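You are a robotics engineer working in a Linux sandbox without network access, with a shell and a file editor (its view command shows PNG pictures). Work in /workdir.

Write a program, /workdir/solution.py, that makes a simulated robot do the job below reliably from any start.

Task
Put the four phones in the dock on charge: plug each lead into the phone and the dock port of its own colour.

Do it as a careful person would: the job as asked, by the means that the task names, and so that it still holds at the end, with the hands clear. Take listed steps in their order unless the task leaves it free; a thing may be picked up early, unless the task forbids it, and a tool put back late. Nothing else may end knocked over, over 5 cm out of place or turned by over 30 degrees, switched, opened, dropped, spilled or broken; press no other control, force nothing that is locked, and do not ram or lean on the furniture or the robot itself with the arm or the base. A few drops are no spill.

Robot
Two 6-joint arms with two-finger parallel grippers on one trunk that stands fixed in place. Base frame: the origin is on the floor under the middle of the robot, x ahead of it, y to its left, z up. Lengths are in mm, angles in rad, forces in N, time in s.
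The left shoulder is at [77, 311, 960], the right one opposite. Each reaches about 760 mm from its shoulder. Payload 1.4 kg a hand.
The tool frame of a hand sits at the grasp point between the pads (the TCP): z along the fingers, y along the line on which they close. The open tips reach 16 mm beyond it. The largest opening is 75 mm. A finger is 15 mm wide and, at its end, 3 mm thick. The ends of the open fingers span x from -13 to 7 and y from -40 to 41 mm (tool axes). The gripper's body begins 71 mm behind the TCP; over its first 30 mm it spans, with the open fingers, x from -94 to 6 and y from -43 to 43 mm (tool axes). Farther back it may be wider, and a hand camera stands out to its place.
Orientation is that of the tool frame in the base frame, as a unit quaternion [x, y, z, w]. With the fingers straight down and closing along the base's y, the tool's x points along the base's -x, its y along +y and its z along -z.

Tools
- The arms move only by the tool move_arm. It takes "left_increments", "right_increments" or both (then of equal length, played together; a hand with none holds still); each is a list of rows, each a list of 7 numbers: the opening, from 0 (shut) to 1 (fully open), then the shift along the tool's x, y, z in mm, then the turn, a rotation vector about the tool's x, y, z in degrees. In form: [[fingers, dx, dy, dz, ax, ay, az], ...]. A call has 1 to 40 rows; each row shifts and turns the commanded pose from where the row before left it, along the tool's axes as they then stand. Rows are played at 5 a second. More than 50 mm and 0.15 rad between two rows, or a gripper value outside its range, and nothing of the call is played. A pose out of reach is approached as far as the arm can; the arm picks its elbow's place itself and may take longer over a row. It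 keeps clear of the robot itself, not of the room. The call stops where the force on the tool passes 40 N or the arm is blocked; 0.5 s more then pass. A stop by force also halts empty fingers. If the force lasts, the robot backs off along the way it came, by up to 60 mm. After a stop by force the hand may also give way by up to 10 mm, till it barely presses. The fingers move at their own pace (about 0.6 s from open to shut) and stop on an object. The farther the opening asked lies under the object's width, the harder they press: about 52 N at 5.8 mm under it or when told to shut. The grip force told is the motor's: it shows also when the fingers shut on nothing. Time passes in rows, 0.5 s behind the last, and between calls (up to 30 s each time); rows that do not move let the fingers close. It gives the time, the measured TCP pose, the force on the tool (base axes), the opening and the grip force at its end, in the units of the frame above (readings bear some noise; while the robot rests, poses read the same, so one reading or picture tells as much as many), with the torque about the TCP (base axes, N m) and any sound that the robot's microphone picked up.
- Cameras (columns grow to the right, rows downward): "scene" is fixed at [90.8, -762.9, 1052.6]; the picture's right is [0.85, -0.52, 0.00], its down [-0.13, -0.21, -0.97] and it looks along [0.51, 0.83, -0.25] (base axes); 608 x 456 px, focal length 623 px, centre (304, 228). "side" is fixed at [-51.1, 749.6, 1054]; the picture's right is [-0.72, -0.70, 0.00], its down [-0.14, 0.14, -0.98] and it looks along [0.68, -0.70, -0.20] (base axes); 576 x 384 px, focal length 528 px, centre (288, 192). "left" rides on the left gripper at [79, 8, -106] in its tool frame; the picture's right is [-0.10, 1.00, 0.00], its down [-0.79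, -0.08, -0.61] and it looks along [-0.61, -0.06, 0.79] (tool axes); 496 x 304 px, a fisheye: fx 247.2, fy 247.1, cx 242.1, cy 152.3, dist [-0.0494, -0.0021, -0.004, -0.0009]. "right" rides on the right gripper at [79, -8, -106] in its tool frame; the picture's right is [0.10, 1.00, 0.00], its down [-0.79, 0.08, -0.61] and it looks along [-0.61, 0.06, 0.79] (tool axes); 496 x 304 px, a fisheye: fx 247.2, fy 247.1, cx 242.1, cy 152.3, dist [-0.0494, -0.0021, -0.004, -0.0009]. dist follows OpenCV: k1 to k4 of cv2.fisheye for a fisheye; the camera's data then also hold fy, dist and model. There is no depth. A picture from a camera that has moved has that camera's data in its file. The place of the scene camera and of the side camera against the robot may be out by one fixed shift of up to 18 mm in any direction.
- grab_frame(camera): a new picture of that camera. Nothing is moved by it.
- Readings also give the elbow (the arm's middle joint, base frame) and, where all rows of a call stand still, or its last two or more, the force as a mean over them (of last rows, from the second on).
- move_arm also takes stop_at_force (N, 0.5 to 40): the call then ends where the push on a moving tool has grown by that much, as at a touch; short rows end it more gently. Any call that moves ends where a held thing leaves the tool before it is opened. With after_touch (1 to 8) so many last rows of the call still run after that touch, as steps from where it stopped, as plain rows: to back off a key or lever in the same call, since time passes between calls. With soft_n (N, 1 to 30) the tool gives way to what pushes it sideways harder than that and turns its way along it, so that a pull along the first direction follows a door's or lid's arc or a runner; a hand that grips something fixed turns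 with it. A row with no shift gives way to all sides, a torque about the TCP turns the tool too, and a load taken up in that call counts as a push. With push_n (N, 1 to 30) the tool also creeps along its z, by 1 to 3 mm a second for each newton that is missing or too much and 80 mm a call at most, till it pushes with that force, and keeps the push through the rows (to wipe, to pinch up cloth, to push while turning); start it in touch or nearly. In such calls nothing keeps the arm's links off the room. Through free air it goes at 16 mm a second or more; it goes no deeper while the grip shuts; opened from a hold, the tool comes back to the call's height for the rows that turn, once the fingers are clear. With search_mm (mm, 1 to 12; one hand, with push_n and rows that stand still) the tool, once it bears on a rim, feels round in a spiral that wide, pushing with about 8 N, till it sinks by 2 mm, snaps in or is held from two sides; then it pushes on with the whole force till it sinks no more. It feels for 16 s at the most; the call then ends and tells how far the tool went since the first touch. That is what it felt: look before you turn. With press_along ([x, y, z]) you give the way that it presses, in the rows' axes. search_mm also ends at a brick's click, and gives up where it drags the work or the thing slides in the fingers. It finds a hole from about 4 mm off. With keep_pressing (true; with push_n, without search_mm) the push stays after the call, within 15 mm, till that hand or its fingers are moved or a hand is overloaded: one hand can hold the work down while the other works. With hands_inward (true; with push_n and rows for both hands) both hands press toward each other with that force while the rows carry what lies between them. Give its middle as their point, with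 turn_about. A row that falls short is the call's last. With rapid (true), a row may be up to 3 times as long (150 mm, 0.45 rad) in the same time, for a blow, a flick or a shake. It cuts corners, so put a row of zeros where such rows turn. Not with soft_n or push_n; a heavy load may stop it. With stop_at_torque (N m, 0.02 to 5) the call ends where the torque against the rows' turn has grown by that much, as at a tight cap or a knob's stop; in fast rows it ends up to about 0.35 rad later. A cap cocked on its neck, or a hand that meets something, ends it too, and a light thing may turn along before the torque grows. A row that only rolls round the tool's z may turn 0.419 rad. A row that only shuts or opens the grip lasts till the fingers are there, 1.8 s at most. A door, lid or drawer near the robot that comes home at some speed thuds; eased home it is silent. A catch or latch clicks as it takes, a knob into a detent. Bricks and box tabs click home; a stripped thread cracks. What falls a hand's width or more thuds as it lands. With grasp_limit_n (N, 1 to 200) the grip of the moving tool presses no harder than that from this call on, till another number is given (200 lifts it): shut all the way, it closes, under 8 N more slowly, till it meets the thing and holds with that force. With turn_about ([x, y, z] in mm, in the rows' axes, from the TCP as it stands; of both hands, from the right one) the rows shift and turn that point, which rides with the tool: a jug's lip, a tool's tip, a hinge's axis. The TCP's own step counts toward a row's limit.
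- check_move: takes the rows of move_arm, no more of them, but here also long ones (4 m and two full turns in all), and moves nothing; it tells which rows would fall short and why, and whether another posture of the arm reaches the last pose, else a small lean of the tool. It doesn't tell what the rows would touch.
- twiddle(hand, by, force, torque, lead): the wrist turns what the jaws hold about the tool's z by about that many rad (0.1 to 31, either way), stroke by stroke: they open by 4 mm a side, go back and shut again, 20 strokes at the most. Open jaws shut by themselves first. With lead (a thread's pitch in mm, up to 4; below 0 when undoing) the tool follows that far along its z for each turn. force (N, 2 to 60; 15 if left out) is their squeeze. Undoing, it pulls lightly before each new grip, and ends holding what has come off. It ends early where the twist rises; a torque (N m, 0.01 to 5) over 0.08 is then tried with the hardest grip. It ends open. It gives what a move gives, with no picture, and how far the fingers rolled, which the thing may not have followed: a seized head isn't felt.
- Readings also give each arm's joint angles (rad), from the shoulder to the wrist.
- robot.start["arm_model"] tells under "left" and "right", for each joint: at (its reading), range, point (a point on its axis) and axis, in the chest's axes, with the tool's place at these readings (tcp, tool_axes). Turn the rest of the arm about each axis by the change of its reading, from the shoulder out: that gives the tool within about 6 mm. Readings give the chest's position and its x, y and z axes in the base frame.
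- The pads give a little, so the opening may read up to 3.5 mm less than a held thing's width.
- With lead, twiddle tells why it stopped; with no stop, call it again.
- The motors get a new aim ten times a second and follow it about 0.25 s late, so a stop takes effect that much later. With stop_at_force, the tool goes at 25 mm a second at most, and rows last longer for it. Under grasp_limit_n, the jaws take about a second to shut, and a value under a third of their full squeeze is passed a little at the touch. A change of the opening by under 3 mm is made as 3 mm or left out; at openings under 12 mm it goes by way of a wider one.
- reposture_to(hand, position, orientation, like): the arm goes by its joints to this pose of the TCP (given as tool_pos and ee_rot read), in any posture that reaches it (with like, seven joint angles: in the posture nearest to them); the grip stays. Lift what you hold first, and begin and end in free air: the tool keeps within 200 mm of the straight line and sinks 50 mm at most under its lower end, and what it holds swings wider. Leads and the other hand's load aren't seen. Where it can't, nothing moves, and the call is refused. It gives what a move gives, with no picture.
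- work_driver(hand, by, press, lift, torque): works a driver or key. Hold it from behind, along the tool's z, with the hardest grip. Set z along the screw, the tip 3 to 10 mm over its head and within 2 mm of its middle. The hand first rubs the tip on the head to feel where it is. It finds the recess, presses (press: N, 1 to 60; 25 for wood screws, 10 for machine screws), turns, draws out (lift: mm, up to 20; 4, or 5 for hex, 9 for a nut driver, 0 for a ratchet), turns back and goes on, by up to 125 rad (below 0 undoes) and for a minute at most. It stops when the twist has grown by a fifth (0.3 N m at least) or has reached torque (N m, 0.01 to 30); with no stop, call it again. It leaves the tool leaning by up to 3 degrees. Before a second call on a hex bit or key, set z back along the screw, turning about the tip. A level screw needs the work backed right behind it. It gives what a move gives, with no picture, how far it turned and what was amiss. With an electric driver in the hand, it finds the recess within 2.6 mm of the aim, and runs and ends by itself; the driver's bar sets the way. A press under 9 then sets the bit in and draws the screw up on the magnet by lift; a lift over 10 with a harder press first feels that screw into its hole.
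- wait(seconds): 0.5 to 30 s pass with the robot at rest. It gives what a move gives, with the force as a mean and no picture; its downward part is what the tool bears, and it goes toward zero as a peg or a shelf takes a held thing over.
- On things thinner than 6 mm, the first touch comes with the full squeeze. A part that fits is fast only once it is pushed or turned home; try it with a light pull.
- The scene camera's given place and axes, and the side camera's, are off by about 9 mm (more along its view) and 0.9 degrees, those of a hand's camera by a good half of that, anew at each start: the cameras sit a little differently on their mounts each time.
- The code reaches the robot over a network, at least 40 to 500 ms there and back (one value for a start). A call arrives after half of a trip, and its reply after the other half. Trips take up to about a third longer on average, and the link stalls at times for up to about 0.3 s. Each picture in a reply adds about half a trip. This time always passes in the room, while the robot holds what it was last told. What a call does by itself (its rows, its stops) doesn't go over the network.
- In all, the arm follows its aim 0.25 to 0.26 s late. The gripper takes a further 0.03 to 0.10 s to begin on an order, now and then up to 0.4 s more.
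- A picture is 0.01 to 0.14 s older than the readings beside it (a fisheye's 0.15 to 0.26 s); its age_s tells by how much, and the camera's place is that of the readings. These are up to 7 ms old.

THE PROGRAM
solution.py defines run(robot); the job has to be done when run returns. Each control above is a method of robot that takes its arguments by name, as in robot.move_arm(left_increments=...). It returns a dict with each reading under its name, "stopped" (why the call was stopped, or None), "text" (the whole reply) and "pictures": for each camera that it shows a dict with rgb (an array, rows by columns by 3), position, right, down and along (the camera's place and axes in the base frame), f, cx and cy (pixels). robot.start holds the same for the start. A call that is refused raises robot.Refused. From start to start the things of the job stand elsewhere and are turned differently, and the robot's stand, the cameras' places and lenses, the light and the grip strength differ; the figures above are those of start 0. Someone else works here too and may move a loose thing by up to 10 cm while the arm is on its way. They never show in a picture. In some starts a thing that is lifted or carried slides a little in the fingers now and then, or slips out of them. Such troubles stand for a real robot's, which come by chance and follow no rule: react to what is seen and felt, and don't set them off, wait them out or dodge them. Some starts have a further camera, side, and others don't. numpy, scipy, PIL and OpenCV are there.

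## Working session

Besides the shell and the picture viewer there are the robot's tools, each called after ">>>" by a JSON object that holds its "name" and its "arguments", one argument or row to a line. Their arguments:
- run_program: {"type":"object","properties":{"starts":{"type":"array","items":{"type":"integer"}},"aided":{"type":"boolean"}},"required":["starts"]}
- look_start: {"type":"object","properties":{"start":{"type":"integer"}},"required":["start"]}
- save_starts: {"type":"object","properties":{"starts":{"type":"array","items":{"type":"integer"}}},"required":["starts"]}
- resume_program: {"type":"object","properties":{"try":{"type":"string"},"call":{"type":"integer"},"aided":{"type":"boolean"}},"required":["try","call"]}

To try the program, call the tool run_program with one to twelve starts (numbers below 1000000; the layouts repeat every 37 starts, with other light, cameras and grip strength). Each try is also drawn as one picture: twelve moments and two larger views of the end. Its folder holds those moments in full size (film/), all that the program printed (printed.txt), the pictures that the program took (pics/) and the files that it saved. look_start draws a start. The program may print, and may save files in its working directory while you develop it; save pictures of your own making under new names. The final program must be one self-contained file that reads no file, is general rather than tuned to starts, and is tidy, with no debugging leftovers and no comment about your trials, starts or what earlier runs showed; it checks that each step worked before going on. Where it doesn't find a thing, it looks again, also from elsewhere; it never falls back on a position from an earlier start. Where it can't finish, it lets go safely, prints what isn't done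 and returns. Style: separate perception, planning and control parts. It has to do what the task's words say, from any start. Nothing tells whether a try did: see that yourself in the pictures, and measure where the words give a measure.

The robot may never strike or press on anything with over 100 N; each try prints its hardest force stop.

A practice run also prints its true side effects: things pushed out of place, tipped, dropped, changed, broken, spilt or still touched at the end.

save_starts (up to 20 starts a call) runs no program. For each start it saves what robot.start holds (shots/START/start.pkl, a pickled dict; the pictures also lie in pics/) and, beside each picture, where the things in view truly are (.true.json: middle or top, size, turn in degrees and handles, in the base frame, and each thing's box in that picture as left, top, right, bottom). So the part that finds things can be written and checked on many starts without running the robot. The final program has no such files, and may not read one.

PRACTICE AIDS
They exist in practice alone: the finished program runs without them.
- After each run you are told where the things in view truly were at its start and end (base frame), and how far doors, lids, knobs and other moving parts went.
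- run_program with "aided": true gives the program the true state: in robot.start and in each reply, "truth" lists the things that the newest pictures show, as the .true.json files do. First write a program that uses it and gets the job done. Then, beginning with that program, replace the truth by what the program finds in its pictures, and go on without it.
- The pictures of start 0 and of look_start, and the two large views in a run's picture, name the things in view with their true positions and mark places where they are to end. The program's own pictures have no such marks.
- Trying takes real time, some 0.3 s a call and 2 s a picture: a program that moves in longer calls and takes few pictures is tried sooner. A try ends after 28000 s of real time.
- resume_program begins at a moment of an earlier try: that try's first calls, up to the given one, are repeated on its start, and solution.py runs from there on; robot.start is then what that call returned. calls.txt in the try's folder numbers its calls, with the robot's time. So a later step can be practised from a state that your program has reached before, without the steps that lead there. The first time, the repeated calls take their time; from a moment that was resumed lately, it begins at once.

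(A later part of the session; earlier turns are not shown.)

```bash
cd /workdir; cat src/c_model.py src/d_planning.py
```

```text
# ======================================================================================
# Models of an arm and of the dock
# ======================================================================================

class Chain:
    """An arm's kinematics as its motors read them: joint angles to hand pose in the base frame."""

    JOINTS = [0, 1, 3, 4, 5, 6]
    STIFFNESS = np.array([280.0, 300.0, 300.0, 15.0, 11.0, 10.0]) * 1000  # N mm / rad

    def __init__(self, start, side):
        model = start["arm_model"][side]
        chest = np.array(start["chest position"])
        self.rest = np.array(model["at"])[self.JOINTS]
        self.limits = np.array(model["range"])[self.JOINTS]
        self.points = np.array(model["point"])[self.JOINTS] + chest
        self.axes = unit(np.array(model["axis"])[self.JOINTS])
        self.hand = frame(rotation_of(model["tool_axes"]), model["tcp"] + chest) @ frame(origin=TIP_CORNER)

    def forward(self, angles):
        """The hand pose and its Jacobian."""
        pose, points, axes = np.eye(4), [], []
        for point, axis, angle in zip(self.points, self.axes, angles - self.rest):
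            points.append(carry(pose, point))
            axes.append(pose[:3, :3] @ axis)
            turn = cv2.Rodrigues(axis * angle)[0]
            pose = pose @ frame(turn, point - turn @ point)
        pose = pose @ self.hand
        return pose, np.c_[np.cross(axes, pose[:3, 3] - points), axes].T

    def inverse(self, target, angles, offsets=0.0):
        """The joint angles for a hand pose, found from angles near them, and by how much they miss it."""
        lever = np.repeat([1.0, 200.0], 3)
        for _ in range(30):
            pose, jacobian = self.forward(angles + offsets)
            turn = cv2.Rodrigues(target[:3, :3] @ pose[:3, :3].T)[0].ravel()
            miss = np.r_[target[:3, 3] - pose[:3, 3], turn] * lever
            if np.linalg.norm(miss) < 0.003:
                break
            jacobian *= lever[:, None]
            step = np.linalg.solve(jacobian.T @ jacobian + 4 * np.eye(6), jacobian.T @ miss)
            angles = np.clip(angles + step * min(1.0, 0.4 / np.abs(step).max()), *self.limits.T)
        return angles, np.linalg.norm(miss)


class Calibration:
    """Where the hand truly is against the dock, given the joint readings: a Kalman filter.

    Its state is the dock's place and yaw in the base frame, the offsets of the joints, the
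    offset of the hand, and a passing offset of the hand that fades as the arm moves on.
    """

    DOCK, JOINTS, HAND, PASSING = slice(0, 4), slice(4, 10), slice(10, 16), slice(16, 22)
    PASSING_SPREAD = np.repeat([1.5, 0.6], 3)

    def __init__(self, chain, dock):
        self.chain = chain
        self.state = np.r_[dock[:3, 3], heading(dock), np.zeros(18)]
        spread = np.r_[30, 30, 10, 8, 1.5, 1.5, 1.5, 4, 4, 4, 3, 3, 3, 1, 1, 1, self.PASSING_SPREAD]
        self.covariance = np.diag(spread ** 2.0)

    @property
    def dock(self):
        return level(*self.state[self.DOCK])

    def hand(self, angles, state=None):
        state = self.state if state is None else state
        arm = self.chain.forward(angles + np.radians(state[self.JOINTS]))[0]
        return invert(level(*state[self.DOCK])) @ arm @ twist(state[self.HAND] + state[self.PASSING])

    def angles(self, hand, near):
        """The readings at which the hand has this pose, and by how much they miss it."""
        target = self.dock @ hand @ invert(twist(self.state[self.HAND] + self.state[self.PASSING]))
        return self.chain.inverse(target, near, np.radians(self.state[self.JOINTS]))

    def slopes(self, angles):
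        back = invert(self.hand(angles))
        return np.stack([untwist(back @ self.hand(angles, self.state + 0.01 * step)) / 0.01
                         for step in np.eye(len(self.state))], axis=1)

    def doubt(self, angles):
        """The covariance of the hand's pose, in its own axes."""
        slopes = self.slopes(angles)
        return slopes @ self.covariance @ slopes.T

    def travel(self, distance):
        fading = np.ones(len(self.state))
        fading[self.PASSING] = np.exp(-distance / 200)
        self.state *= fading
        self.covariance *= np.outer(fading, fading)
        self.covariance[self.PASSING, self.PASSING] += np.diag((1 - fading[self.PASSING] ** 2) * self.PASSING_SPREAD ** 2)

    def loosen(self, play):
        """Allow for the hand to have given way by about this much, unseen by the motors."""
        self.covariance[self.PASSING, self.PASSING] += np.diag(np.repeat([play, play / 3], 3) ** 2)

    def loosen_dock(self, play):
        """Allow for the dock to have slid by about this much."""
        self.covariance[self.DOCK, self.DOCK] += np.diag([play, play, 0, play / 3]) ** 2

    def absorb(self, angles, hand, information):
        """Take in a measured pose of the hand, with the information in it (in the hand's axes)."""
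        before = self.state.copy()
        for _ in range(2):
            slopes = self.slopes(angles)
            surprise = untwist(invert(self.hand(angles)) @ hand) + slopes @ (self.state - before)
            shared = self.covariance @ slopes.T
            gain = shared @ np.linalg.solve(np.eye(6) + information @ slopes @ shared, information)
            self.state = before + gain @ surprise
        self.covariance -= gain @ shared.T
        self.covariance = (self.covariance + self.covariance.T) / 2


class Dock:
    """What both arms know of the dock: its slots' colours, the ports that may hold a plug, and
    those whose plug has been pressed home."""

    def __init__(self):
        self.paints = None
        self.occupied, self.latched = set(), set()
        self.snaps, self.popped = 0, False

    def hear(self, reply):
        """A plug snaps when it goes home and pops when it is pulled out."""
        words = re.findall("[a-z]+", reply["text"])
        self.snaps += "snap" in words
        if "pop" in words:
            self.latched.clear()
            self.popped = True

    def plug_boxes(self, cord=10, but=None):
        """The room that the plugged plugs take, with so much of their cords."""
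        boxes = []
        for slot, shape in self.occupied - {but}:
            port, half = port_pose(slot, shape)[:3, 3], np.array([0, shape.width, shape.height]) / 2
            boxes.append((port - half - (shape.length + cord) * X_AXIS, port + half))
        return boxes

    def boxes(self):
        return DOCK_BOXES + self.plug_boxes()


# ======================================================================================
# Planning
# ======================================================================================

TRAVEL_HEIGHT = 105.0
HOVER_HEIGHT = 28.0
SHOVE_HEIGHT, SLIDE_HEIGHT = 3.0, 12.0
DRAG_HEIGHTS = (22.0, 42.0, 72.0)
CORD_WIDTH, CORD_OPENING = 4.0, 16.0
# The fingers must lean back far enough to clear the dock's front when the plug is home.
GRIP_TILTS = {WIDE: (30, 26, 23), SLIM: (30, 24, 18, 12)}
# Other leans fit into tighter places, but serve only to shift the plug.
SHIFT_TILTS, SHIFT_ROLLS = (18, 30, 6, -8, 40), (0, 9, -9, 17, -17)
# Plugs are not laid farther out than this, to keep them from the bench's edge.
FRONT_LIMIT = -58.0

# A way to go on with a lying plug: take it to plug it in, or move it by its body, by a pinch on its
# cord or by a hook in the cord's bend. It holds the hand's pose on the bench, its opening and, for a move, the poses after that.
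PLUG_IN, SHIFT, PULL, HOOK = "plug in", "shift", "pull", "hook"
Grip = namedtuple("Grip", "kind plug hand opening way", defaults=(None,))


def route(start, end):
    """Hand poses that lead up, across and down from one pose to another."""
    if np.linalg.norm(start[:2, 3] - end[:2, 3]) < 30:
        return [end]
    return [at_height(pose, TRAVEL_HEIGHT) for pose in (start, end) if pose[2, 3] < TRAVEL_HEIGHT - 5] + [end]


@functools.lru_cache(maxsize=None)
def hand_hull(opening):
    """Points on the outside of the fingers and of the camera, in the hand frame."""
    points = [(72, 0, -122) + 26 * unit(np.array(way, float)) for way in itertools.product((-1, 0, 1), repeat=3)]
    for depth in np.arange(0, 75, 3.0):
        far, thick = (np.interp(depth, -FINGER_SECTIONS[:, 0], FINGER_SECTIONS[:, k]) for k in (1, 2))
        points += [(share * far, side * (opening / 2 + out * thick), -depth) for side in (1, -1)
                   for share, out in ((0, 0), (0, 0.5), (0, 1), (0.25, 1), (0.5, 1), (0.75, 0.5), (1, 0), (0.5, 0))]
    return np.array(points)


def plug_hull(shape, pose):
    """Points on the outside of a plug."""
    body = itertools.product((-shape.length, 0), (shape.width / 2, -shape.width / 2), (shape.height / 2, -shape.height / 2))
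    tip = itertools.product((shape.tip,), (shape.width / 3, -shape.width / 3), (2, -2))
    return carry(pose, [*body, *tip])


def loaded_hull(shape, held, opening):
    """Points on the outside of the hand and of the plug in it."""
    return np.vstack([hand_hull(opening), plug_hull(shape, held)])


def sweep(hands, points):
    """Where points of the hand get to on a way through these poses."""
    moves = [(start, untwist(invert(start) @ end)) for start, end in zip(hands, hands[1:])]
    return np.vstack([carry(start @ twist(share * move), points) for start, move in moves for share in np.linspace(0, 1, 20)])


def clearance(points, boxes):
    """The least distance of points from boxes and from the room under them."""
    gaps = [np.maximum(0, np.maximum(np.r_[low[:2], -np.inf] - points, points - high)) for low, high in boxes]
    return min((np.linalg.norm(gap, axis=-1).min() for gap in gaps), default=np.inf)


def is_crowded(bench, paint, site, width, opening):
    """Whether other cord lies where the fingers come down and close on a thing of this width."""
    zone = np.array([[x, side * y, 0] for x in range(-3, 13, 2) for y in np.arange(width / 2, opening / 2 + 4) for side in (1, -1)])
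    shown = bench.at(carry(site, zone))
    shown[np.abs(zone[:, 1]) < width / 2 + 5, paint] = 0
    return (shown * (shown > 0.2)).sum(axis=1).mean() > 0.03


def grip_site(pose, shape):
    """Where the fingertips' corner takes a plug: low, just ahead of its rear."""
    return flat(pose @ level(4 - shape.length, 0, 0), pose[2, 3] - shape.height / 2)


def holding(shape, tilt):
    """The pose of a plug in a hand that took it as planned."""
    return invert(hand_at(grip_site(np.eye(4), shape), tilt))


def before_port(port, shape, gap):
    """The pose of a plug whose tip is this far from its port."""
    return shifted(port, (-shape.tip - gap, 0, 0))


def port_approach(shape, port, tilt, gap):
    """The pose of a hand that holds a plug as planned, this far before its port."""
    return before_port(port, shape, gap) @ invert(holding(shape, tilt))


def serves(arm, shape, port):
    """Whether an arm reaches far enough to push a plug home."""
    return arm.spans(shifted(port @ invert(holding(shape, GRIP_TILTS[shape][0])), 5 * X_AXIS))


def plan_room(arms):
    """How far the dock has to go back for the hands to fit between it and the robot; arms are given by slot."""
    fitting = {}
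    for distance in (0, 10, 20, 30):
        hands = [(arm, port_approach(WIDE, port_pose(slot, WIDE), GRIP_TILTS[WIDE][0], gap - distance))
                 for slot, arm in enumerate(arms) for gap in (5, 16)]
        fitting[distance] = sum(arm.can_reach(*route(arm.hand, hand)) for arm, hand in hands)
        if fitting[distance] == len(hands):
            break
    return max(fitting, key=fitting.get)


def plan_grip(arm, plug, port, fussy):
    """A grip on a lying plug that serves to plug it into its port, or None."""
    site = flat(grip_site(plug.pose, plug.shape))
    openings = [opening for opening in (plug.shape.width + 14, plug.shape.width + 9)
                if not (fussy and is_crowded(plug.bench, plug.paint, site, plug.shape.width, opening))]
    for gap, tilt in itertools.product((10, 4), GRIP_TILTS[plug.shape]):
        hand = hand_at(site, tilt)
        fitting = [opening for opening in openings if clearance(carry(hand, hand_hull(opening)), arm.dock.boxes()) > 2.5]
        if fitting and arm.spans(port @ invert(holding(plug.shape, tilt))) \
                and arm.can_reach(*route(arm.hand, hand), *route(hand, port_approach(plug.shape, port, tilt, gap))):
            return Grip(PLUG_IN, plug, hand, fitting[0])
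    return None


def follow_plug(arm, grip, plug):
    """The same grip on its plug as that is seen now; None if the plug is far from where the grip was planned."""
    if plug is None or apart(plug.pose, grip.plug.pose) > 10 or abs(heading(invert(plug.pose) @ grip.plug.pose)) > 15:
        return None
    hand = flat(plug.pose) @ invert(flat(grip.plug.pose)) @ grip.hand
    if clearance(carry(hand, hand_hull(grip.opening)), arm.dock.boxes()) < 1 or not arm.can_reach(hand):
        return None
    return grip._replace(plug=plug, hand=hand)


def tight_hands(arm, plug, sites, width, opening, fussy):
    """A few hand poses on the bench, at these sites, that keep clear of the dock; the roomy and plain ones first."""
    hull, options = hand_hull(opening), []
    for index, site in enumerate(sites):
        if fussy and is_crowded(plug.bench, plug.paint, site, width, opening):
            continue
        for tilt, roll in itertools.product(SHIFT_TILTS, SHIFT_ROLLS):
            hand = hand_at(site, tilt, roll)
            hand = shifted(hand, -carry(hand, hull)[:, 2].min() * Z_AXIS)
            room = clearance(carry(hand, hull), arm.dock.boxes())
            if room > 2.5:
                options.append((index / len(sites) + abs(roll) / 9 + (tilt > 30) - min(room, 6.5) / 2, hand))
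    hands = (hand for _, hand in sorted(options, key=lambda option: option[0]) if arm.spans(shifted(hand, 10 * X_AXIS)))
    return itertools.islice((hand for hand in itertools.islice(hands, 25) if arm.can_reach(*route(arm.hand, hand))), 3)


def retaking(shape, spot):
    return spot @ invert(holding(shape, GRIP_TILTS[shape][1]))


def is_easy(arm, shape, spot):
    """Whether a plug that lies here can be taken for plugging in with room and reach to spare."""
    hand = retaking(shape, spot)
    return spot[0, 3] > FRONT_LIMIT and clearance(carry(hand, hand_hull(shape.width + 9)), arm.dock.boxes()) > 8 \
        and arm.spans(shifted(hand, 25 * X_AXIS))


def low_way(arm, hand, end, hull, heights):
    """Hand poses that lead past the dock to an end pose, at the first of these heights that serves; or None."""
    boxes = arm.dock.boxes()
    margin = min(2, clearance(carry(hand, hull), boxes) - 0.5)
    step = end[:3, 3] - hand[:3, 3]
    for height, turns in itertools.product(heights, ([], [shifted(hand, min(0, step[0]) * X_AXIS)], [shifted(hand, step * Y_AXIS)])):
        way = [at_height(pose, end[2, 3] + height) for pose in (hand, *turns, end)] + [end]
        if clearance(sweep([hand] + way, hull), boxes) > margin:
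            return way if arm.can_reach(*way) else None
    return None


def way_to_spot(arm, taker, shape, hand, end, spot, hull, heights):
    """A low way to an end pose; None unless the plug is then easy for the taker to take at its spot."""
    way = is_easy(taker, shape, spot) and low_way(arm, hand, end, hull, heights)
    return way if way and (taker is not arm or arm.can_reach(*way, shifted(retaking(shape, spot), -8 * X_AXIS))) else None


def free_steps(plug, others, fussy):
    """Shifts along the bench, the shortest first, that take a plug neither across nor onto its
    lead's other end and, if fussy, not onto other leads."""
    zone = carry(plug.pose, [[x, y, 0] for x in range(-30, 10, 3) for y in range(-18, 19, 3)])
    strands = np.array([carry(other.pose, -x * X_AXIS) for other in others for x in range(-10, 130, 5)]).reshape(-1, 1, 3)
    steps = [np.array([x, y, 0.0]) for x in range(-195, 31, 15) for y in range(-90, 91, 15) if np.hypot(x, y) > 20]
    for step in sorted(steps, key=np.linalg.norm):
        covered = np.vstack([zone + step, middle_of(plug) + np.outer(np.linspace(0, 1, 40), step)])
        if np.all(np.linalg.norm((strands - covered)[..., :2], axis=-1) > 4) \
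                and not (fussy and np.delete(plug.bench.at(zone + step), plug.paint, axis=1).sum(axis=1).mean() > 0.02):
            yield step


def plan_shift(arm, taker, plug, others, fussy):
    """A grip on a plug's body, from either end, and a way to a spot where it is easier to take; or None.

    A plug that lies too near the dock is shoved away from it so low that the fingers push its neighbours aside.
    """
    shape, opening = plug.shape, plug.shape.width + 9
    lying = flat(plug.pose, shape.height / 2)
    sites = [flat(lying @ level(x, 0, 0, turn)) for x, turn in ((4 - shape.length, 0), (-12, 0), (-4, 180), (12 - shape.length, 180))]
    shoves = [] if is_easy(arm, shape, lying) else [(x, y * np.sign(lying[1, 3]), 0) for x in (0, -20, -40) for y in range(10, 36, 5)]
    steps = [(step, SHOVE_HEIGHT) for step in shoves] + [(step, SLIDE_HEIGHT) for step in free_steps(plug, others, fussy)]
    for hand in tight_hands(arm, plug, sites, shape.width, opening, fussy):
        held = invert(hand) @ lying
        for limit, (step, height) in itertools.product((55, 25), steps):
            spot = level(*lying[:3, 3] + step, np.clip(heading(lying), -limit, limit))
            way = way_to_spot(arm, taker, shape, hand, spot @ invert(held), spot, loaded_hull(shape, held, opening), [height])
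            if way:
                return Grip(SHIFT, plug, hand, opening, way)
    return None


def plan_draw(arm, taker, plug, others, fussy, kind):
    """A pinch on a plug's cord or a hook in its bend, and a way that draws the plug to where it is easier to take; or None."""
    lying = flat(plug.pose, plug.shape.height / 2)
    cord = plug.bench.follow_cord(plug.paint, plug.pose, plug.shape)
    if kind == PULL:
        sites = [site for site in cord[2:18:2] if abs(heading(invert(lying) @ site)) < 40]
        width, opening, height, slack = CORD_WIDTH, CORD_OPENING, SLIDE_HEIGHT, 20
    else:
        sites, width, opening, height, slack = hook_sites(arm, lying, cord), 0, 0, 0, 35
    steps = [step for step in free_steps(plug, others, fussy) if unit(step) @ lying[:3, 0] < -0.65]
    for hand in tight_hands(arm, plug, sites, width, opening, fussy):
        for step in steps:
            end = shifted(hand, step + slack * unit(step))
            way = way_to_spot(arm, taker, plug.shape, hand, end, shifted(lying, step), hand_hull(opening), [height])
            if way:
                return Grip(kind, plug, hand, opening, way)
    return None


def hook_sites(arm, lying, cord):
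    """Sites just inside the bend of the cord that leads from a lying plug; none if it does not turn back."""
    points = carry(invert(lying), [site[:3, 3] for site in cord])
    bend = points[points[:, 0] < points[:, 0].min() + 6]
    if points[-1, 0] < bend[:, 0].max() + 10:
        return []
    inside = carry(lying, bend.mean(axis=0) + 14 * X_AXIS)
    return [level(*inside[:2], 0, yaw) for yaw in (heading(lying), bearing(arm.shoulder, inside))]


def plan_comb(arm, slot, shape):
    """Hand poses that run shut fingers along the cord of a plugged plug, so that the lead's
    other end comes out beside the dock; or None."""
    port_y = port_pose(slot, shape)[1, 3]
    side = np.sign(port_y)
    boxes = DOCK_BOXES + arm.dock.plug_boxes(cord=4) + arm.dock.plug_boxes(cord=45, but=(slot, shape))
    for x, tilt in itertools.product((-46, -52, -58, -64), (30, 23)):
        way = [hand_pose(point, 0, tilt) for point in
               ((x, port_y - side * 30, 0), (x, side * (DOCK_HALF_WIDTH + 35), 0), (20, port_y + side * 300, 0))]
        if clearance(sweep(way, hand_hull(0)), boxes) > 3 and arm.can_reach(*route(arm.hand, way[0]), *way[1:]):
            return way
    return None


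def plan_rest(arm, shape, held, port):
    """Hand poses that lay the held plug down where it is easy to take again: aside of its port, so that
    its cord lies slack, or else close by."""
    hand, hull, side = arm.hand, loaded_hull(shape, held, shape.width + 10), np.sign(port[1, 3])
    steps = sorted(itertools.product((0, -15, -30), side * np.arange(-45, 241, 15)), key=np.linalg.norm)
    spots = [shifted(at_height(hand @ held, shape.height / 2), (x, y, 0)) for x, y in steps]
    if hand[0, 3] < 20 and abs(hand[1, 3]) < DOCK_HALF_WIDTH + 60:
        spots[:0] = [level(x, port[1, 3] + side * y, shape.height / 2, side * np.sign(y) * yaw)
                     for y in (90, 120, 150, -90) for x in (-50, -38) for yaw in (55, 70)]
    ways = (way_to_spot(arm, arm, shape, hand, at_height(spot @ invert(held), 0), spot, hull,
                        (max(hand[2, 3], SLIDE_HEIGHT), DRAG_HEIGHTS[-1])) for spot in spots)
    return next(filter(None, ways), [at_height(hand, SLIDE_HEIGHT), at_height(hand, 0)])


def port_views(sign, port_y):
    """Hand poses from which the camera looks steeply down on a plugged plug."""
    return [hand_pose((x, port_y + sign * y, z), 0, tilt) for x, y, z, tilt in ((-10, 0, 115, -15), (-10, 30, 115, -5), (-20, -20, 130, -15))]


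def survey_poses(port_y, tethered):
    """Hand poses from which to look for a lead, the likeliest first."""
    sign = np.sign(port_y)
    front = [(-20, port_y + sign * 30, 140, -15), (-20, sign * 240, 140, -15), (-70, port_y - sign * 40, 170, -15)]
    side = [(35, sign * 280, 150, 0), (110, sign * 235, 150, 10), (110, sign * 340, 150, 10), (0, sign * 400, 170, -10),
            (190, sign * 190, 150, 20), (190, sign * 300, 170, 20), (110, sign * 440, 170, 10)]
    return [hand_pose((x, y, z), 0, tilt) for x, y, z, tilt in (front + side if tethered else side[:3] + front[:2] + side[3:])]


def drag_way(pose, goal, sign, height, yaw, swing):
    """Poses of a plug, low over the bench, from where it lay around the dock's corner to a goal.

    Swinging wide of the corner keeps the lead's other plug clear of it.
    """
    way = [at_height(pose, height)]
    lane = sign * (DOCK_HALF_WIDTH + 65)
    x, y = pose[:2, 3]
    if x > -5:
        way += [level(min(x, max(x - 30, DOCK_DEPTH + 40)), sign * max(sign * y, sign * lane), height, yaw),
                level(goal[0, 3] - swing, lane, height, yaw / 2), level(goal[0, 3] - swing, goal[1, 3], height)]
    return way + [at_height(goal, height), goal]


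def plan_carry(arm, shape, held, port):
    """Hand poses that bring the held plug near its port, to where the plain front of the dock is
    behind it as the camera sees it."""
    hull, plug, side = loaded_hull(shape, held, shape.width), arm.hand @ held, np.sign(port[1, 3])
    asides = [(0, side * y, 0) for y in (41, -41)] if shape is WIDE else [(0, 0, -18)]
    yaws, swings = (np.clip(heading(plug), -30, 30), 0), (30, 15, 0) if plug[0, 3] > -5 else (0,)
    for aside, height, gap, yaw, swing in itertools.product(asides + [(0, 0, 55)], DRAG_HEIGHTS, (14, 9, 5), yaws, swings):
        stop = shifted(before_port(port, shape, gap), aside)
        way = [pose @ invert(held) for pose in drag_way(plug, stop, side, height, yaw, swing)]
        onward = way + [before_port(port, shape, 5) @ invert(held)]
        if clearance(sweep(onward, hull), arm.dock.boxes()) > 2 and clearance(sweep(way, hull), arm.dock.plug_boxes(cord=45)) > 7 \
                and arm.can_reach(*onward):
            return way
    raise Trouble("there is no way to the port")


def can_plug_in(arm, shape, held, port):
    """Whether the hand can bring a plug home as it holds it."""
    way = [before_port(port, shape, 5) @ invert(held), port @ invert(held)]
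    return clearance(carry(way[1], hand_hull(shape.width)), DOCK_BOXES) > 0 and arm.can_reach(*way)


def hold_poses(arm, port_y):
    """Hand poses that press a rail of the dock down without being in the other hand's way."""
    poses = []
    for y in sorted((y for y in RAILS_Y if arm.sign * (y - port_y) > 120), key=lambda y: abs(abs(y - port_y) - 170)):
        yaw = bearing(arm.shoulder, (70, y))
        poses += [hand_pose((x, y, RAIL_TOP), turn, tilt) for x, turn, tilt in ((70, 0, 10), (70, yaw, 22), (50, yaw, 35))]
    return poses
```

```bash
cd /workdir; cat src/e_control.py
```

```text
# ======================================================================================
# Control
# ======================================================================================

HOLD_FORCE = 23.0
# Force and pitch of the pushes on a plug, one after another; the last ones rock a plug that jams.
STRAIGHT_PUSHES = ((6, 0), (10, 0), (13, 0), (15, 0), (17, 0), (19, 0), (21, 0))
ROCKING_PUSHES = ((20, 4), (20, -4), (22, 8), (22, -8), (23, 0))
# A tip that has not gone on into its port at this force stands on the rim.
ENTRY_FORCE = 17
# A hand that is seen this far beyond home has slid along the plug; one that is only felt so far beyond it drives the dock away.
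SLIP_LIMIT, GIVE_LIMIT = 4.0, 12.0
AIM_OFFSETS = ((0, -0.3), (0, -1.5), (0, 1.2), (1.5, -0.3), (-1.5, -0.3))
# A hand that touches the bench lies about this much higher than the camera makes it.
TOUCH_HEIGHT = 1.0


class Arm:
    """One arm with its gripper and camera, moved by true hand poses in the dock frame."""

    def __init__(self, robot, side, dock):
        self.robot, self.side, self.dock = robot, side, dock
        self.sign = 1 if side == "left" else -1
        self.chain = Chain(robot.start, side)
        self.calibration = Calibration(self.chain, level(0, 0, BENCH_HEIGHT))
        self.partner = self.sighting = self.load = self.braced = None
        self.opening = FULL_OPENING
        self.note(robot.start)
        self.command = self.read
        self.mount = self.given_mount = invert(self.read) @ Picture(robot.start["pictures"][side]).read_pose

    def note(self, reply):
        tool = frame(Rotation.from_quat(reply[self.side + "_ee_rot"]).as_matrix(), reply[self.side + "_tool_pos"])
        self.read = tool @ frame(origin=TIP_CORNER)
        self.angles = self.chain.inverse(self.read, np.array(reply[self.side + "_joint angles"])[Chain.JOINTS])[0]
        self.width = reply[self.side + "_gripper_width"]
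        self.force = np.array(reply[self.side + "_force"])

    @property
    def hand(self):
        return self.calibration.hand(self.angles)

    @property
    def shoulder(self):
        return carry(invert(self.calibration.dock), self.chain.points[0])

    @property
    def camera(self):
        return self.hand @ self.mount

    def reading_for(self, hand):
        return self.chain.forward(self.calibration.angles(hand, self.angles)[0])[0]

    def rows_through(self, readings, speed=None):
        """Rows that ease from pose to pose; without a speed, one long row for each."""
        rows, to_tool, angles = [], frame(origin=-TIP_CORNER), self.chain.inverse(self.command, self.angles)[0]
        for start, end in zip([self.command] + readings, readings):
            move = untwist(invert(start @ to_tool) @ end @ to_tool)
            before, angles = angles, self.chain.inverse(end, angles)[0]
            length = max(np.linalg.norm(move[:3]), 6 * np.linalg.norm(move[3:]), 300 * np.abs(angles - before).max())
            count = 1 + int(8 * length / speed) if speed else 1
            shift = move[:3]
            for share in np.diff(-np.cos(np.linspace(0, np.pi, count + 1)) / 2):
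                rows.append([self.opening / FULL_OPENING, *(share * shift).tolist(), *(share * move[3:]).tolist()])
                shift = shift @ twist([0, 0, 0, *share * move[3:]])[:3, :3]
        return rows

    def play(self, readings, speed=60, rest=2):
        """Send the arm through poses as its motors read them, then let it come to rest."""
        rows = self.rows_through(readings, speed) + [[self.opening / FULL_OPENING] + [0.0] * 6] * rest
        for first in range(0, len(rows), 40):
            before = self.read
            reply = self.robot.move_arm(**{self.side + "_increments": rows[first:first + 40]})
            self.note(reply)
            self.dock.hear(reply)
            moved = untwist(invert(before) @ self.read)
            self.calibration.travel(np.linalg.norm(moved[:3]) + 3 * np.linalg.norm(moved[3:]))
            if reply["stopped"]:
                self.partner.note(reply)
                self.partner.command = self.partner.read
            if reply["stopped"] or "out of reach" in reply["text"]:
                self.command = self.read
                raise Trouble(f"the {self.side} arm was held up")
        if readings:
            self.command = readings[-1]

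    def move(self, *hands, speed=100):
        """Go through poses in free air; part of the lag that is left is allowed for from then on."""
        self.play([self.reading_for(hand) for hand in hands], speed, rest=4)
        self.command = shifted(self.command, (self.read[:3, 3] - self.command[:3, 3]) / 2)

    def rise(self):
        """Lift a low hand straight up, leaning it otherwise on the way if the arm needs that."""
        if self.hand[2, 3] < TRAVEL_HEIGHT - 10:
            tops = [at_height(self.hand, TRAVEL_HEIGHT) @ twist([0, 0, 0, 0, turn, 0]) for turn in (0, 10, -10, 20, -20)]
            self.move(next((top for top in tops if self.can_reach(top)), tops[0]), speed=230)

    def fly(self, hand, opening):
        """Go up, across and down to a pose; the fingers open wide only well above the things."""
        if opening > self.opening + 10:
            self.rise()
        self.opening = opening
        self.move(*route(self.hand, hand), speed=230)

    def spans(self, hand):
        """Whether the joints get to a pose with the elbow still bent and none at its end."""
        angles, miss = self.calibration.angles(hand, self.angles)
        return miss < 0.5 and angles[2] > 0.3 and np.abs(angles[:, None] - self.chain.limits).min() > 0.06

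    def can_reach(self, *hands):
        """Whether the arm gets through these poses without meeting the robot itself."""
        if not all(self.spans(hand) for hand in hands):
            return False
        rows = self.rows_through([self.reading_for(hand) for hand in hands])
        return "fall short" not in self.robot.check_move(**{self.side + "_increments": rows})["text"]

    def fly_near(self, hand):
        """Go with open fingers to a high pose, or as near to it as the arm gets with ease."""
        self.rise()
        easy = (self.shoulder + (330, -self.sign * 40, 0) - hand[:3, 3]) * (1, 1, 0)
        for share, lean in sorted(itertools.product(np.arange(0, 1, 0.08), range(0, 31, 3)), key=lambda way: way[0] + way[1] / 40):
            nearer = shifted(hand, share * easy) @ twist([0, 0, 0, 0, -lean, 0])
            if self.spans(shifted(nearer, (20, 0, 0))) and self.can_reach(*route(self.hand, nearer)):
                return self.fly(nearer, FULL_OPENING)
        raise Trouble(f"the {self.side} arm has no way to go")

    def brace(self):
        """Before bearing on something, note the command and by how much the joints trail it."""
        self.braced = self.command, self.chain.inverse(self.command, self.angles)[0] - self.angles

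    def press(self, hand, force, point=(0, 0, 0)):
        """Bear with a force at a point of the hand, which is to have this pose under it.

        The joints are springs: each is aimed on by its unloaded lag and by its share of the load.
        """
        force = self.calibration.dock[:3, :3] @ force
        load = self.chain.forward(self.angles)[1].T @ np.r_[force, np.cross(self.read[:3, :3] @ point, force)]
        aim = self.calibration.angles(hand, self.angles)[0] + self.braced[1] + load / Chain.STIFFNESS
        self.play([self.chain.forward(aim)[0]])

    def ease_off(self, shift):
        """If the arm bears on something, take it back to where it was braced, and on by a shift."""
        if self.braced:
            command, self.braced = self.braced[0], None
            self.calibration.loosen_dock(1.5)
            self.play([shifted(command, self.calibration.dock[:3, :3] @ shift)], speed=50)

    def set_opening(self, opening):
        self.opening, self.load = opening, None
        self.play([], rest=3)

    def settle(self, hand, point=(0, 0, 0), tolerance=(1.0, 1.0, 1.0), tries=5):
        """Work off the joints' lag until a point of the hand is where this pose puts it, or meets something."""
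        free = self.force
        for _ in range(tries):
            miss = carry(hand, point) - carry(self.hand, point)
            there = np.all(np.abs(miss) < tolerance) and np.linalg.norm(untwist(invert(hand) @ self.hand)[3:]) < 1.2
            if there or np.linalg.norm(self.force - free) > 14:
                return
            self.play([self.reading_for(hand) @ invert(self.read) @ self.command], rest=1)

    def photograph(self):
        reply = self.robot.grab_frame(camera=self.side)
        self.dock.hear(reply)
        picture = Picture(reply["pictures"][self.side])
        picture.hide_fingers(invert(self.mount), self.width)
        if self.load is not None:
            picture.hide(carry(invert(self.mount), self.load))
        return picture

    def look(self, play=0.5):
        """Take a picture; if it shows the dock, learn from it where the hand is."""
        self.calibration.loosen(play)
        picture, hand = self.photograph(), self.hand
        self.sighting = fit_dock(picture, hand, self.mount, self.calibration.doubt(self.angles),
                                 self.dock.paints, self.dock.plug_boxes())
        if self.sighting:
            self.calibration.absorb(self.angles, hand @ twist(self.sighting.values), self.sighting.information)
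        return picture


def locate_dock(arm):
    """Find the dock and where the camera sits on the hand, and calibrate the arm on both."""
    pictures = []
    for x, y, z, yaw, tilt in ((330, 90, 200, 0, 15), (330, -20, 220, 0, 20), (380, 120, 200, -10, 25), (300, 200, 240, -15, 10)):
        arm.calibration = Calibration(arm.chain, level(0, 0, BENCH_HEIGHT))
        arm.fly_near(hand_pose((x, arm.sign * y, z), arm.sign * yaw, tilt))
        found = search_dock(arm.photograph(), arm.read @ arm.mount)
        if found is None:
            continue
        arm.calibration = Calibration(arm.chain, found[0])
        mount = None
        while mount is None and len(pictures) < 6:
            arm.fly_near(hand_pose((20 - 15 * len(pictures), arm.sign * (300 + 20 * len(pictures)), 130), 0, 0))
            pictures.append(arm.photograph())
            mount = find_camera_mount(pictures, arm.given_mount)
        if mount is None:
            break
        arm.mount, arm.dock.paints = mount, found[1]
        sightings = 0
        for x, y, z, yaw, tilt in ((-30, 100, 150, 0, 5), (-20, 30, 130, 0, 15), (-10, 60, 105, 20, 25), (-15, 190, 105, -25, 10)):
            arm.fly_near(hand_pose((x, arm.sign * y, z), arm.sign * yaw, tilt))
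            arm.look()
            sightings += arm.sighting is not None
        if sightings >= 3 and arm.sighting:
            return
        pictures = pictures[-1:]
    raise Trouble(f"the {arm.side} camera did not find the dock")


def park(arm):
    """Take the load off the hand, lift it straight up and take it aside."""
    arm.ease_off(2 * X_AXIS)
    aside = hand_pose((20, arm.sign * max(300, arm.sign * arm.shoulder[1]), 150), 0, 5)
    if apart(arm.hand, aside) > 20:
        arm.fly_near(aside)


def push_dock_back(arm, distance):
    """Slide the dock away from the robot by the middle of its front, pushing no harder than it takes."""
    touching = hand_pose((-12, 0, 25), 0, 30)
    before = shifted(touching, -8 * X_AXIS)
    if not arm.can_reach(*route(arm.hand, before)):
        raise Trouble("there is no room to push the dock back")
    arm.fly(at_height(before, 75), 0)
    sight_dock(arm)
    arm.move(before, speed=60)
    arm.brace()
    force, aim, pushed = 6 * X_AXIS, 3.0, 0.0
    while pushed < distance and force[0] < 30:
        arm.press(shifted(touching, aim * X_AXIS), force)
        pushed = max(0.0, arm.hand[0, 3] - touching[0, 3] - 3)
        step = np.clip(pushed + 3 - aim, 0, 3)
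        aim += step
        # A hand that bears down on the dock would make it stick and then lurch.
        force = np.clip(force + (2.0 * (step < 1.5), 0, 0.6 * (arm.force[2] + 2)), 0, (30, 0, 16))
    arm.ease_off((pushed - 4) * X_AXIS)
    park(arm)


def touch_bench(arm, hand):
    """Lower the fingertips from a little above this pose till they stand lightly on the bench."""
    above = shifted(hand, 6 * Z_AXIS)
    arm.move(above, speed=60)
    arm.settle(above)
    lag, free = invert(arm.read) @ arm.command, arm.force[2]
    for height in np.arange(2.0, -15, -2.0):
        before = arm.hand[2, 3]
        arm.play([arm.reading_for(shifted(hand, height * Z_AXIS)) @ lag], rest=1)
        behind, sunk, push = arm.hand[2, 3] - height, before - arm.hand[2, 3], arm.force[2] - free
        if (behind > 2.6 and sunk < 1.2) or (behind > 1 and push > 10):
            if push > 8:
                arm.play([arm.reading_for(at_height(hand, arm.hand[2, 3] - 0.5)) @ lag], rest=1)
            return
    raise Trouble("the fingers did not meet the bench")


def pick_up(arm, grip):
    """Take a lying plug from just above it. Returns its pose in the hand."""
    shape, paint, pose = grip.plug.shape, grip.plug.paint, grip.plug.pose
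    stance = invert(flat(pose)) @ grip.hand
    hand = flat(pose) @ level(-2.5, 0, 0) @ stance
    for tries_left in (2, 1, 0):
        touch_bench(arm, hand)
        picture = arm.look()
        pose = at_height(pose, arm.hand[2, 3] - hand[2, 3] - TOUCH_HEIGHT + shape.height / 2)
        refined = refine_plug(picture, arm.camera, shape, paint, pose)
        if refined is not None:
            pose = refined
        elif paint_shown(picture, arm.camera, shape, paint, pose) < 0.5:
            raise Trouble("the plug is not between the fingers")
        hand = flat(pose) @ stance
        miss = (arm.hand[:3, 3] - hand[:3, 3]) @ flat(pose)[:3, :3]
        if (abs(miss[0]) < 2 and abs(miss[1]) < 3) or not tries_left:
            break
        arm.move(shifted(arm.hand, 6 * Z_AXIS), speed=60)
    # The closing pads turn the plug in line with them and draw it to their middle.
    bench = flat(arm.hand, arm.hand[2, 3] - hand[2, 3] - TOUCH_HEIGHT) @ invert(flat(stance))
    held = invert(arm.hand) @ bench @ level(-miss[0], 0, shape.height / 2)
    close_on(arm, shape, held, play=1.8 if grip.kind == PLUG_IN else 6.0)
    return held


def close_on(arm, shape, held, play=1.8):
    """Shut the fingers on a plug; open them again unless they feel its width."""
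    opening = arm.opening
    arm.set_opening(0)
    width = arm.width
    if abs(width - (shape.width - 1.2)) > play:
        arm.set_opening(opening)
        raise Trouble(f"the grip closed to {width:.1f} mm on the {shape.name} plug")
    arm.load = plug_hull(shape, held)


def pinch_cord(arm, grip):
    """Take the cord of a lying plug from just above it."""
    site = flat(grip.hand)
    found = BenchMap(arm.look(), arm.camera, arm.dock.boxes(), site[:3, 3], 50).cord_near(grip.plug.paint, site)
    if found is None:
        raise Trouble("the cord is not where it was")
    hand = found @ invert(site) @ grip.hand
    if clearance(carry(hand, hand_hull(grip.opening)), arm.dock.boxes()) < 1:
        raise Trouble("the cord lies too near the dock")
    touch_bench(arm, hand)
    arm.set_opening(0)


def put_down(arm, way):
    """Set down what the fingers hold at the end of a way, and lift them clear of it."""
    try:
        arm.move(*way[:-1])
        touch_bench(arm, way[-1])
    finally:
        arm.set_opening(arm.width + 10)
        arm.move(shifted(arm.hand, HOVER_HEIGHT * Z_AXIS))


def rake(arm, way):
    """From just above the first pose of a way, draw the shut fingertips lightly over the bench."""
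    arm.look()
    touch_bench(arm, way[0])
    lag, rise = invert(arm.read) @ arm.command, (arm.hand[2, 3] - way[0][2, 3]) * Z_AXIS
    arm.play([arm.reading_for(shifted(hand, rise)) @ lag for hand in way[1:]], speed=80)
    arm.move(shifted(arm.hand, HOVER_HEIGHT * Z_AXIS))


def check_hold(arm, shape):
    if arm.width < shape.width - 4:
        raise Trouble("the plug slipped out of the fingers")


def sight_dock(arm):
    """A picture that shows the dock where it is expected."""
    for play in (0.5, 2.0):
        picture = arm.look(play)
        if arm.sighting:
            return picture
    raise Trouble("the dock is not where it was")


def examine_plug(arm, shape, paint, held, port):
    """The pose that a plug has in the hand now, after it was taken as held."""
    check_hold(arm, shape)
    now = find_held_plug(arm.look(), arm.mount, shape, paint, held)
    if now is None:
        raise Trouble("the plug does not show between the fingers")
    if np.linalg.norm(untwist(invert(held) @ now)[3:]) > 15 or not can_plug_in(arm, shape, now, port):
        raise Trouble("the plug has tipped in the fingers")
    arm.load = plug_hull(shape, now)
    return now


def hold_dock(arm, port_y):
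    """Press the dock down with shut fingers, so that it stays put while a plug is pushed in."""
    hand = next((pose for pose in hold_poses(arm, port_y) if arm.can_reach(*route(arm.hand, pose))), None)
    if hand is None:
        raise Trouble("the other hand cannot reach the dock to hold it")
    above = shifted(hand, 16 * Z_AXIS)
    arm.fly(above, 0)
    arm.look()
    arm.settle(above, tolerance=(3, 1, 3))
    arm.brace()
    for share in (0, 0.5, 1):
        arm.press(at_height(hand, min(RAIL_TOP, arm.hand[2, 3])), -share * HOLD_FORCE * Z_AXIS)
    if arm.force[2] < HOLD_FORCE / 3:
        raise Trouble("the holding hand does not bear on the dock")


def line_up(arm, shape, held, aim):
    """Bring the tip of the held plug onto the axis of a port, then just before it.

    Returns False if it meets the dock too early, as a plug does that has slid forward in the fingers.
    """
    gap = max(5.0, -carry(arm.hand @ held, shape.tip * X_AXIS)[0])
    arm.move(*(before_port(aim, shape, distance) @ invert(held) for distance in (gap, 5.0)), speed=60)
    sight_dock(arm)
    goal = before_port(aim, shape, 2.0) @ invert(held)
    for _ in range(6):
        arm.settle(goal, carry(held, shape.tip * X_AXIS), (1.0, 0.4, 0.4), tries=3)
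        check_hold(arm, shape)
        sight_dock(arm)
        miss = untwist(invert(aim) @ arm.hand @ held @ level(shape.tip + 2.0, 0, 0))
        if np.all(np.abs(miss) < (1.5, 0.6, 0.7, 1.5, 1.5, 1.5)):
            break
    return miss[0] > -2


def push_in(arm, shape, held, aim, pushes):
    """Creep along a port till the plug's tip meets something, push with growing force till it
    snaps home, then take the force off. Returns whether the tip went into the port."""
    tip, snaps = carry(held, shape.tip * X_AXIS), arm.dock.snaps

    def depth():
        return carry(invert(aim) @ arm.hand, tip)[0]

    def hand_for(goal, pitch=0):
        return aim @ twist([0, 0, 0, 0, pitch, 0]) @ level(goal - shape.tip, 0, 0) @ invert(held)

    for goal in depth() + np.arange(1.5, 7, 1.5):
        arm.brace()
        depths = [depth()]
        arm.settle(hand_for(goal), tip, (0.6, 0.4, 0.4), tries=2)
        if depth() < goal - 1 or depth() > 3:
            break
    calibration, entered, trim = copy.deepcopy(arm.calibration), depth() > 4, np.zeros(3)
    with contextlib.suppress(Trouble):
        for force, pitch in pushes:
            if pitch and depths[-1] > shape.tip - 0.7:
                break
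            arm.press(hand_for(np.clip(depths[-1], 0, shape.tip) + 1.5, pitch), force * X_AXIS + trim, tip)
            if arm.dock.snaps > snaps:
                break
            arm.look(1.5)
            if arm.sighting or depth() > shape.tip + GIVE_LIMIT:
                depths.append(depth())
                if depths[-1] > shape.tip + SLIP_LIMIT:
                    entered &= not arm.sighting
                    break
                entered |= depths[-1] > min(max(depths[1], 0) + 1.2, 4.5)
                if force >= ENTRY_FORCE and not entered:
                    break
            # Make up for what the felt push lacks; a hand that bears upwards would tip the plug and jam it.
            lacking = force * X_AXIS + arm.force @ arm.calibration.dock[:3, :3]
            trim = np.clip(trim + 0.6 * (lacking - np.clip(lacking, -1.5, 1.5)), (0, 0, -10), (9, 0, 0))
    if arm.dock.snaps > snaps:
        entered, depths[1:] = True, [shape.tip]
    arm.calibration = calibration
    # The joints' friction leaves the fingers a little high when the load comes off.
    arm.ease_off((depths[-1] - depths[0] if entered else -2, 0, -1))
    return entered


def insert(arm, shape, paint, held, port):
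    """Plug the held plug in, trying again a little aside where it meets the rim."""
    plain_view = arm.hand
    for y, z in AIM_OFFSETS:
        aim = shifted(port, (0, y, z))
        now = examine_plug(arm, shape, paint, held, port)
        if not line_up(arm, shape, now, aim):
            arm.move(before_port(aim, shape, 10) @ invert(now), plain_view, speed=60)
            break
        if push_in(arm, shape, now, aim, STRAIGHT_PUSHES + ROCKING_PUSHES):
            return
        arm.move(before_port(aim, shape, 5) @ invert(now), plain_view, speed=60)
        arm.settle(plain_view, tolerance=(3, 5, 3), tries=2)
    raise Trouble("the plug would not go in")


def grasp_in_port(arm, shape, pose):
    """Take hold of a plug that stands part way in its port. Returns its pose in the hand."""
    held = holding(shape, GRIP_TILTS[shape][-1])
    hand = pose @ invert(held)
    for height in (60, 14):
        arm.fly(shifted(hand, height * Z_AXIS), shape.width + 8)
        arm.look()
    sight_dock(arm)
    arm.move(hand, speed=60)
    arm.settle(hand)
    close_on(arm, shape, held)
    return held
```

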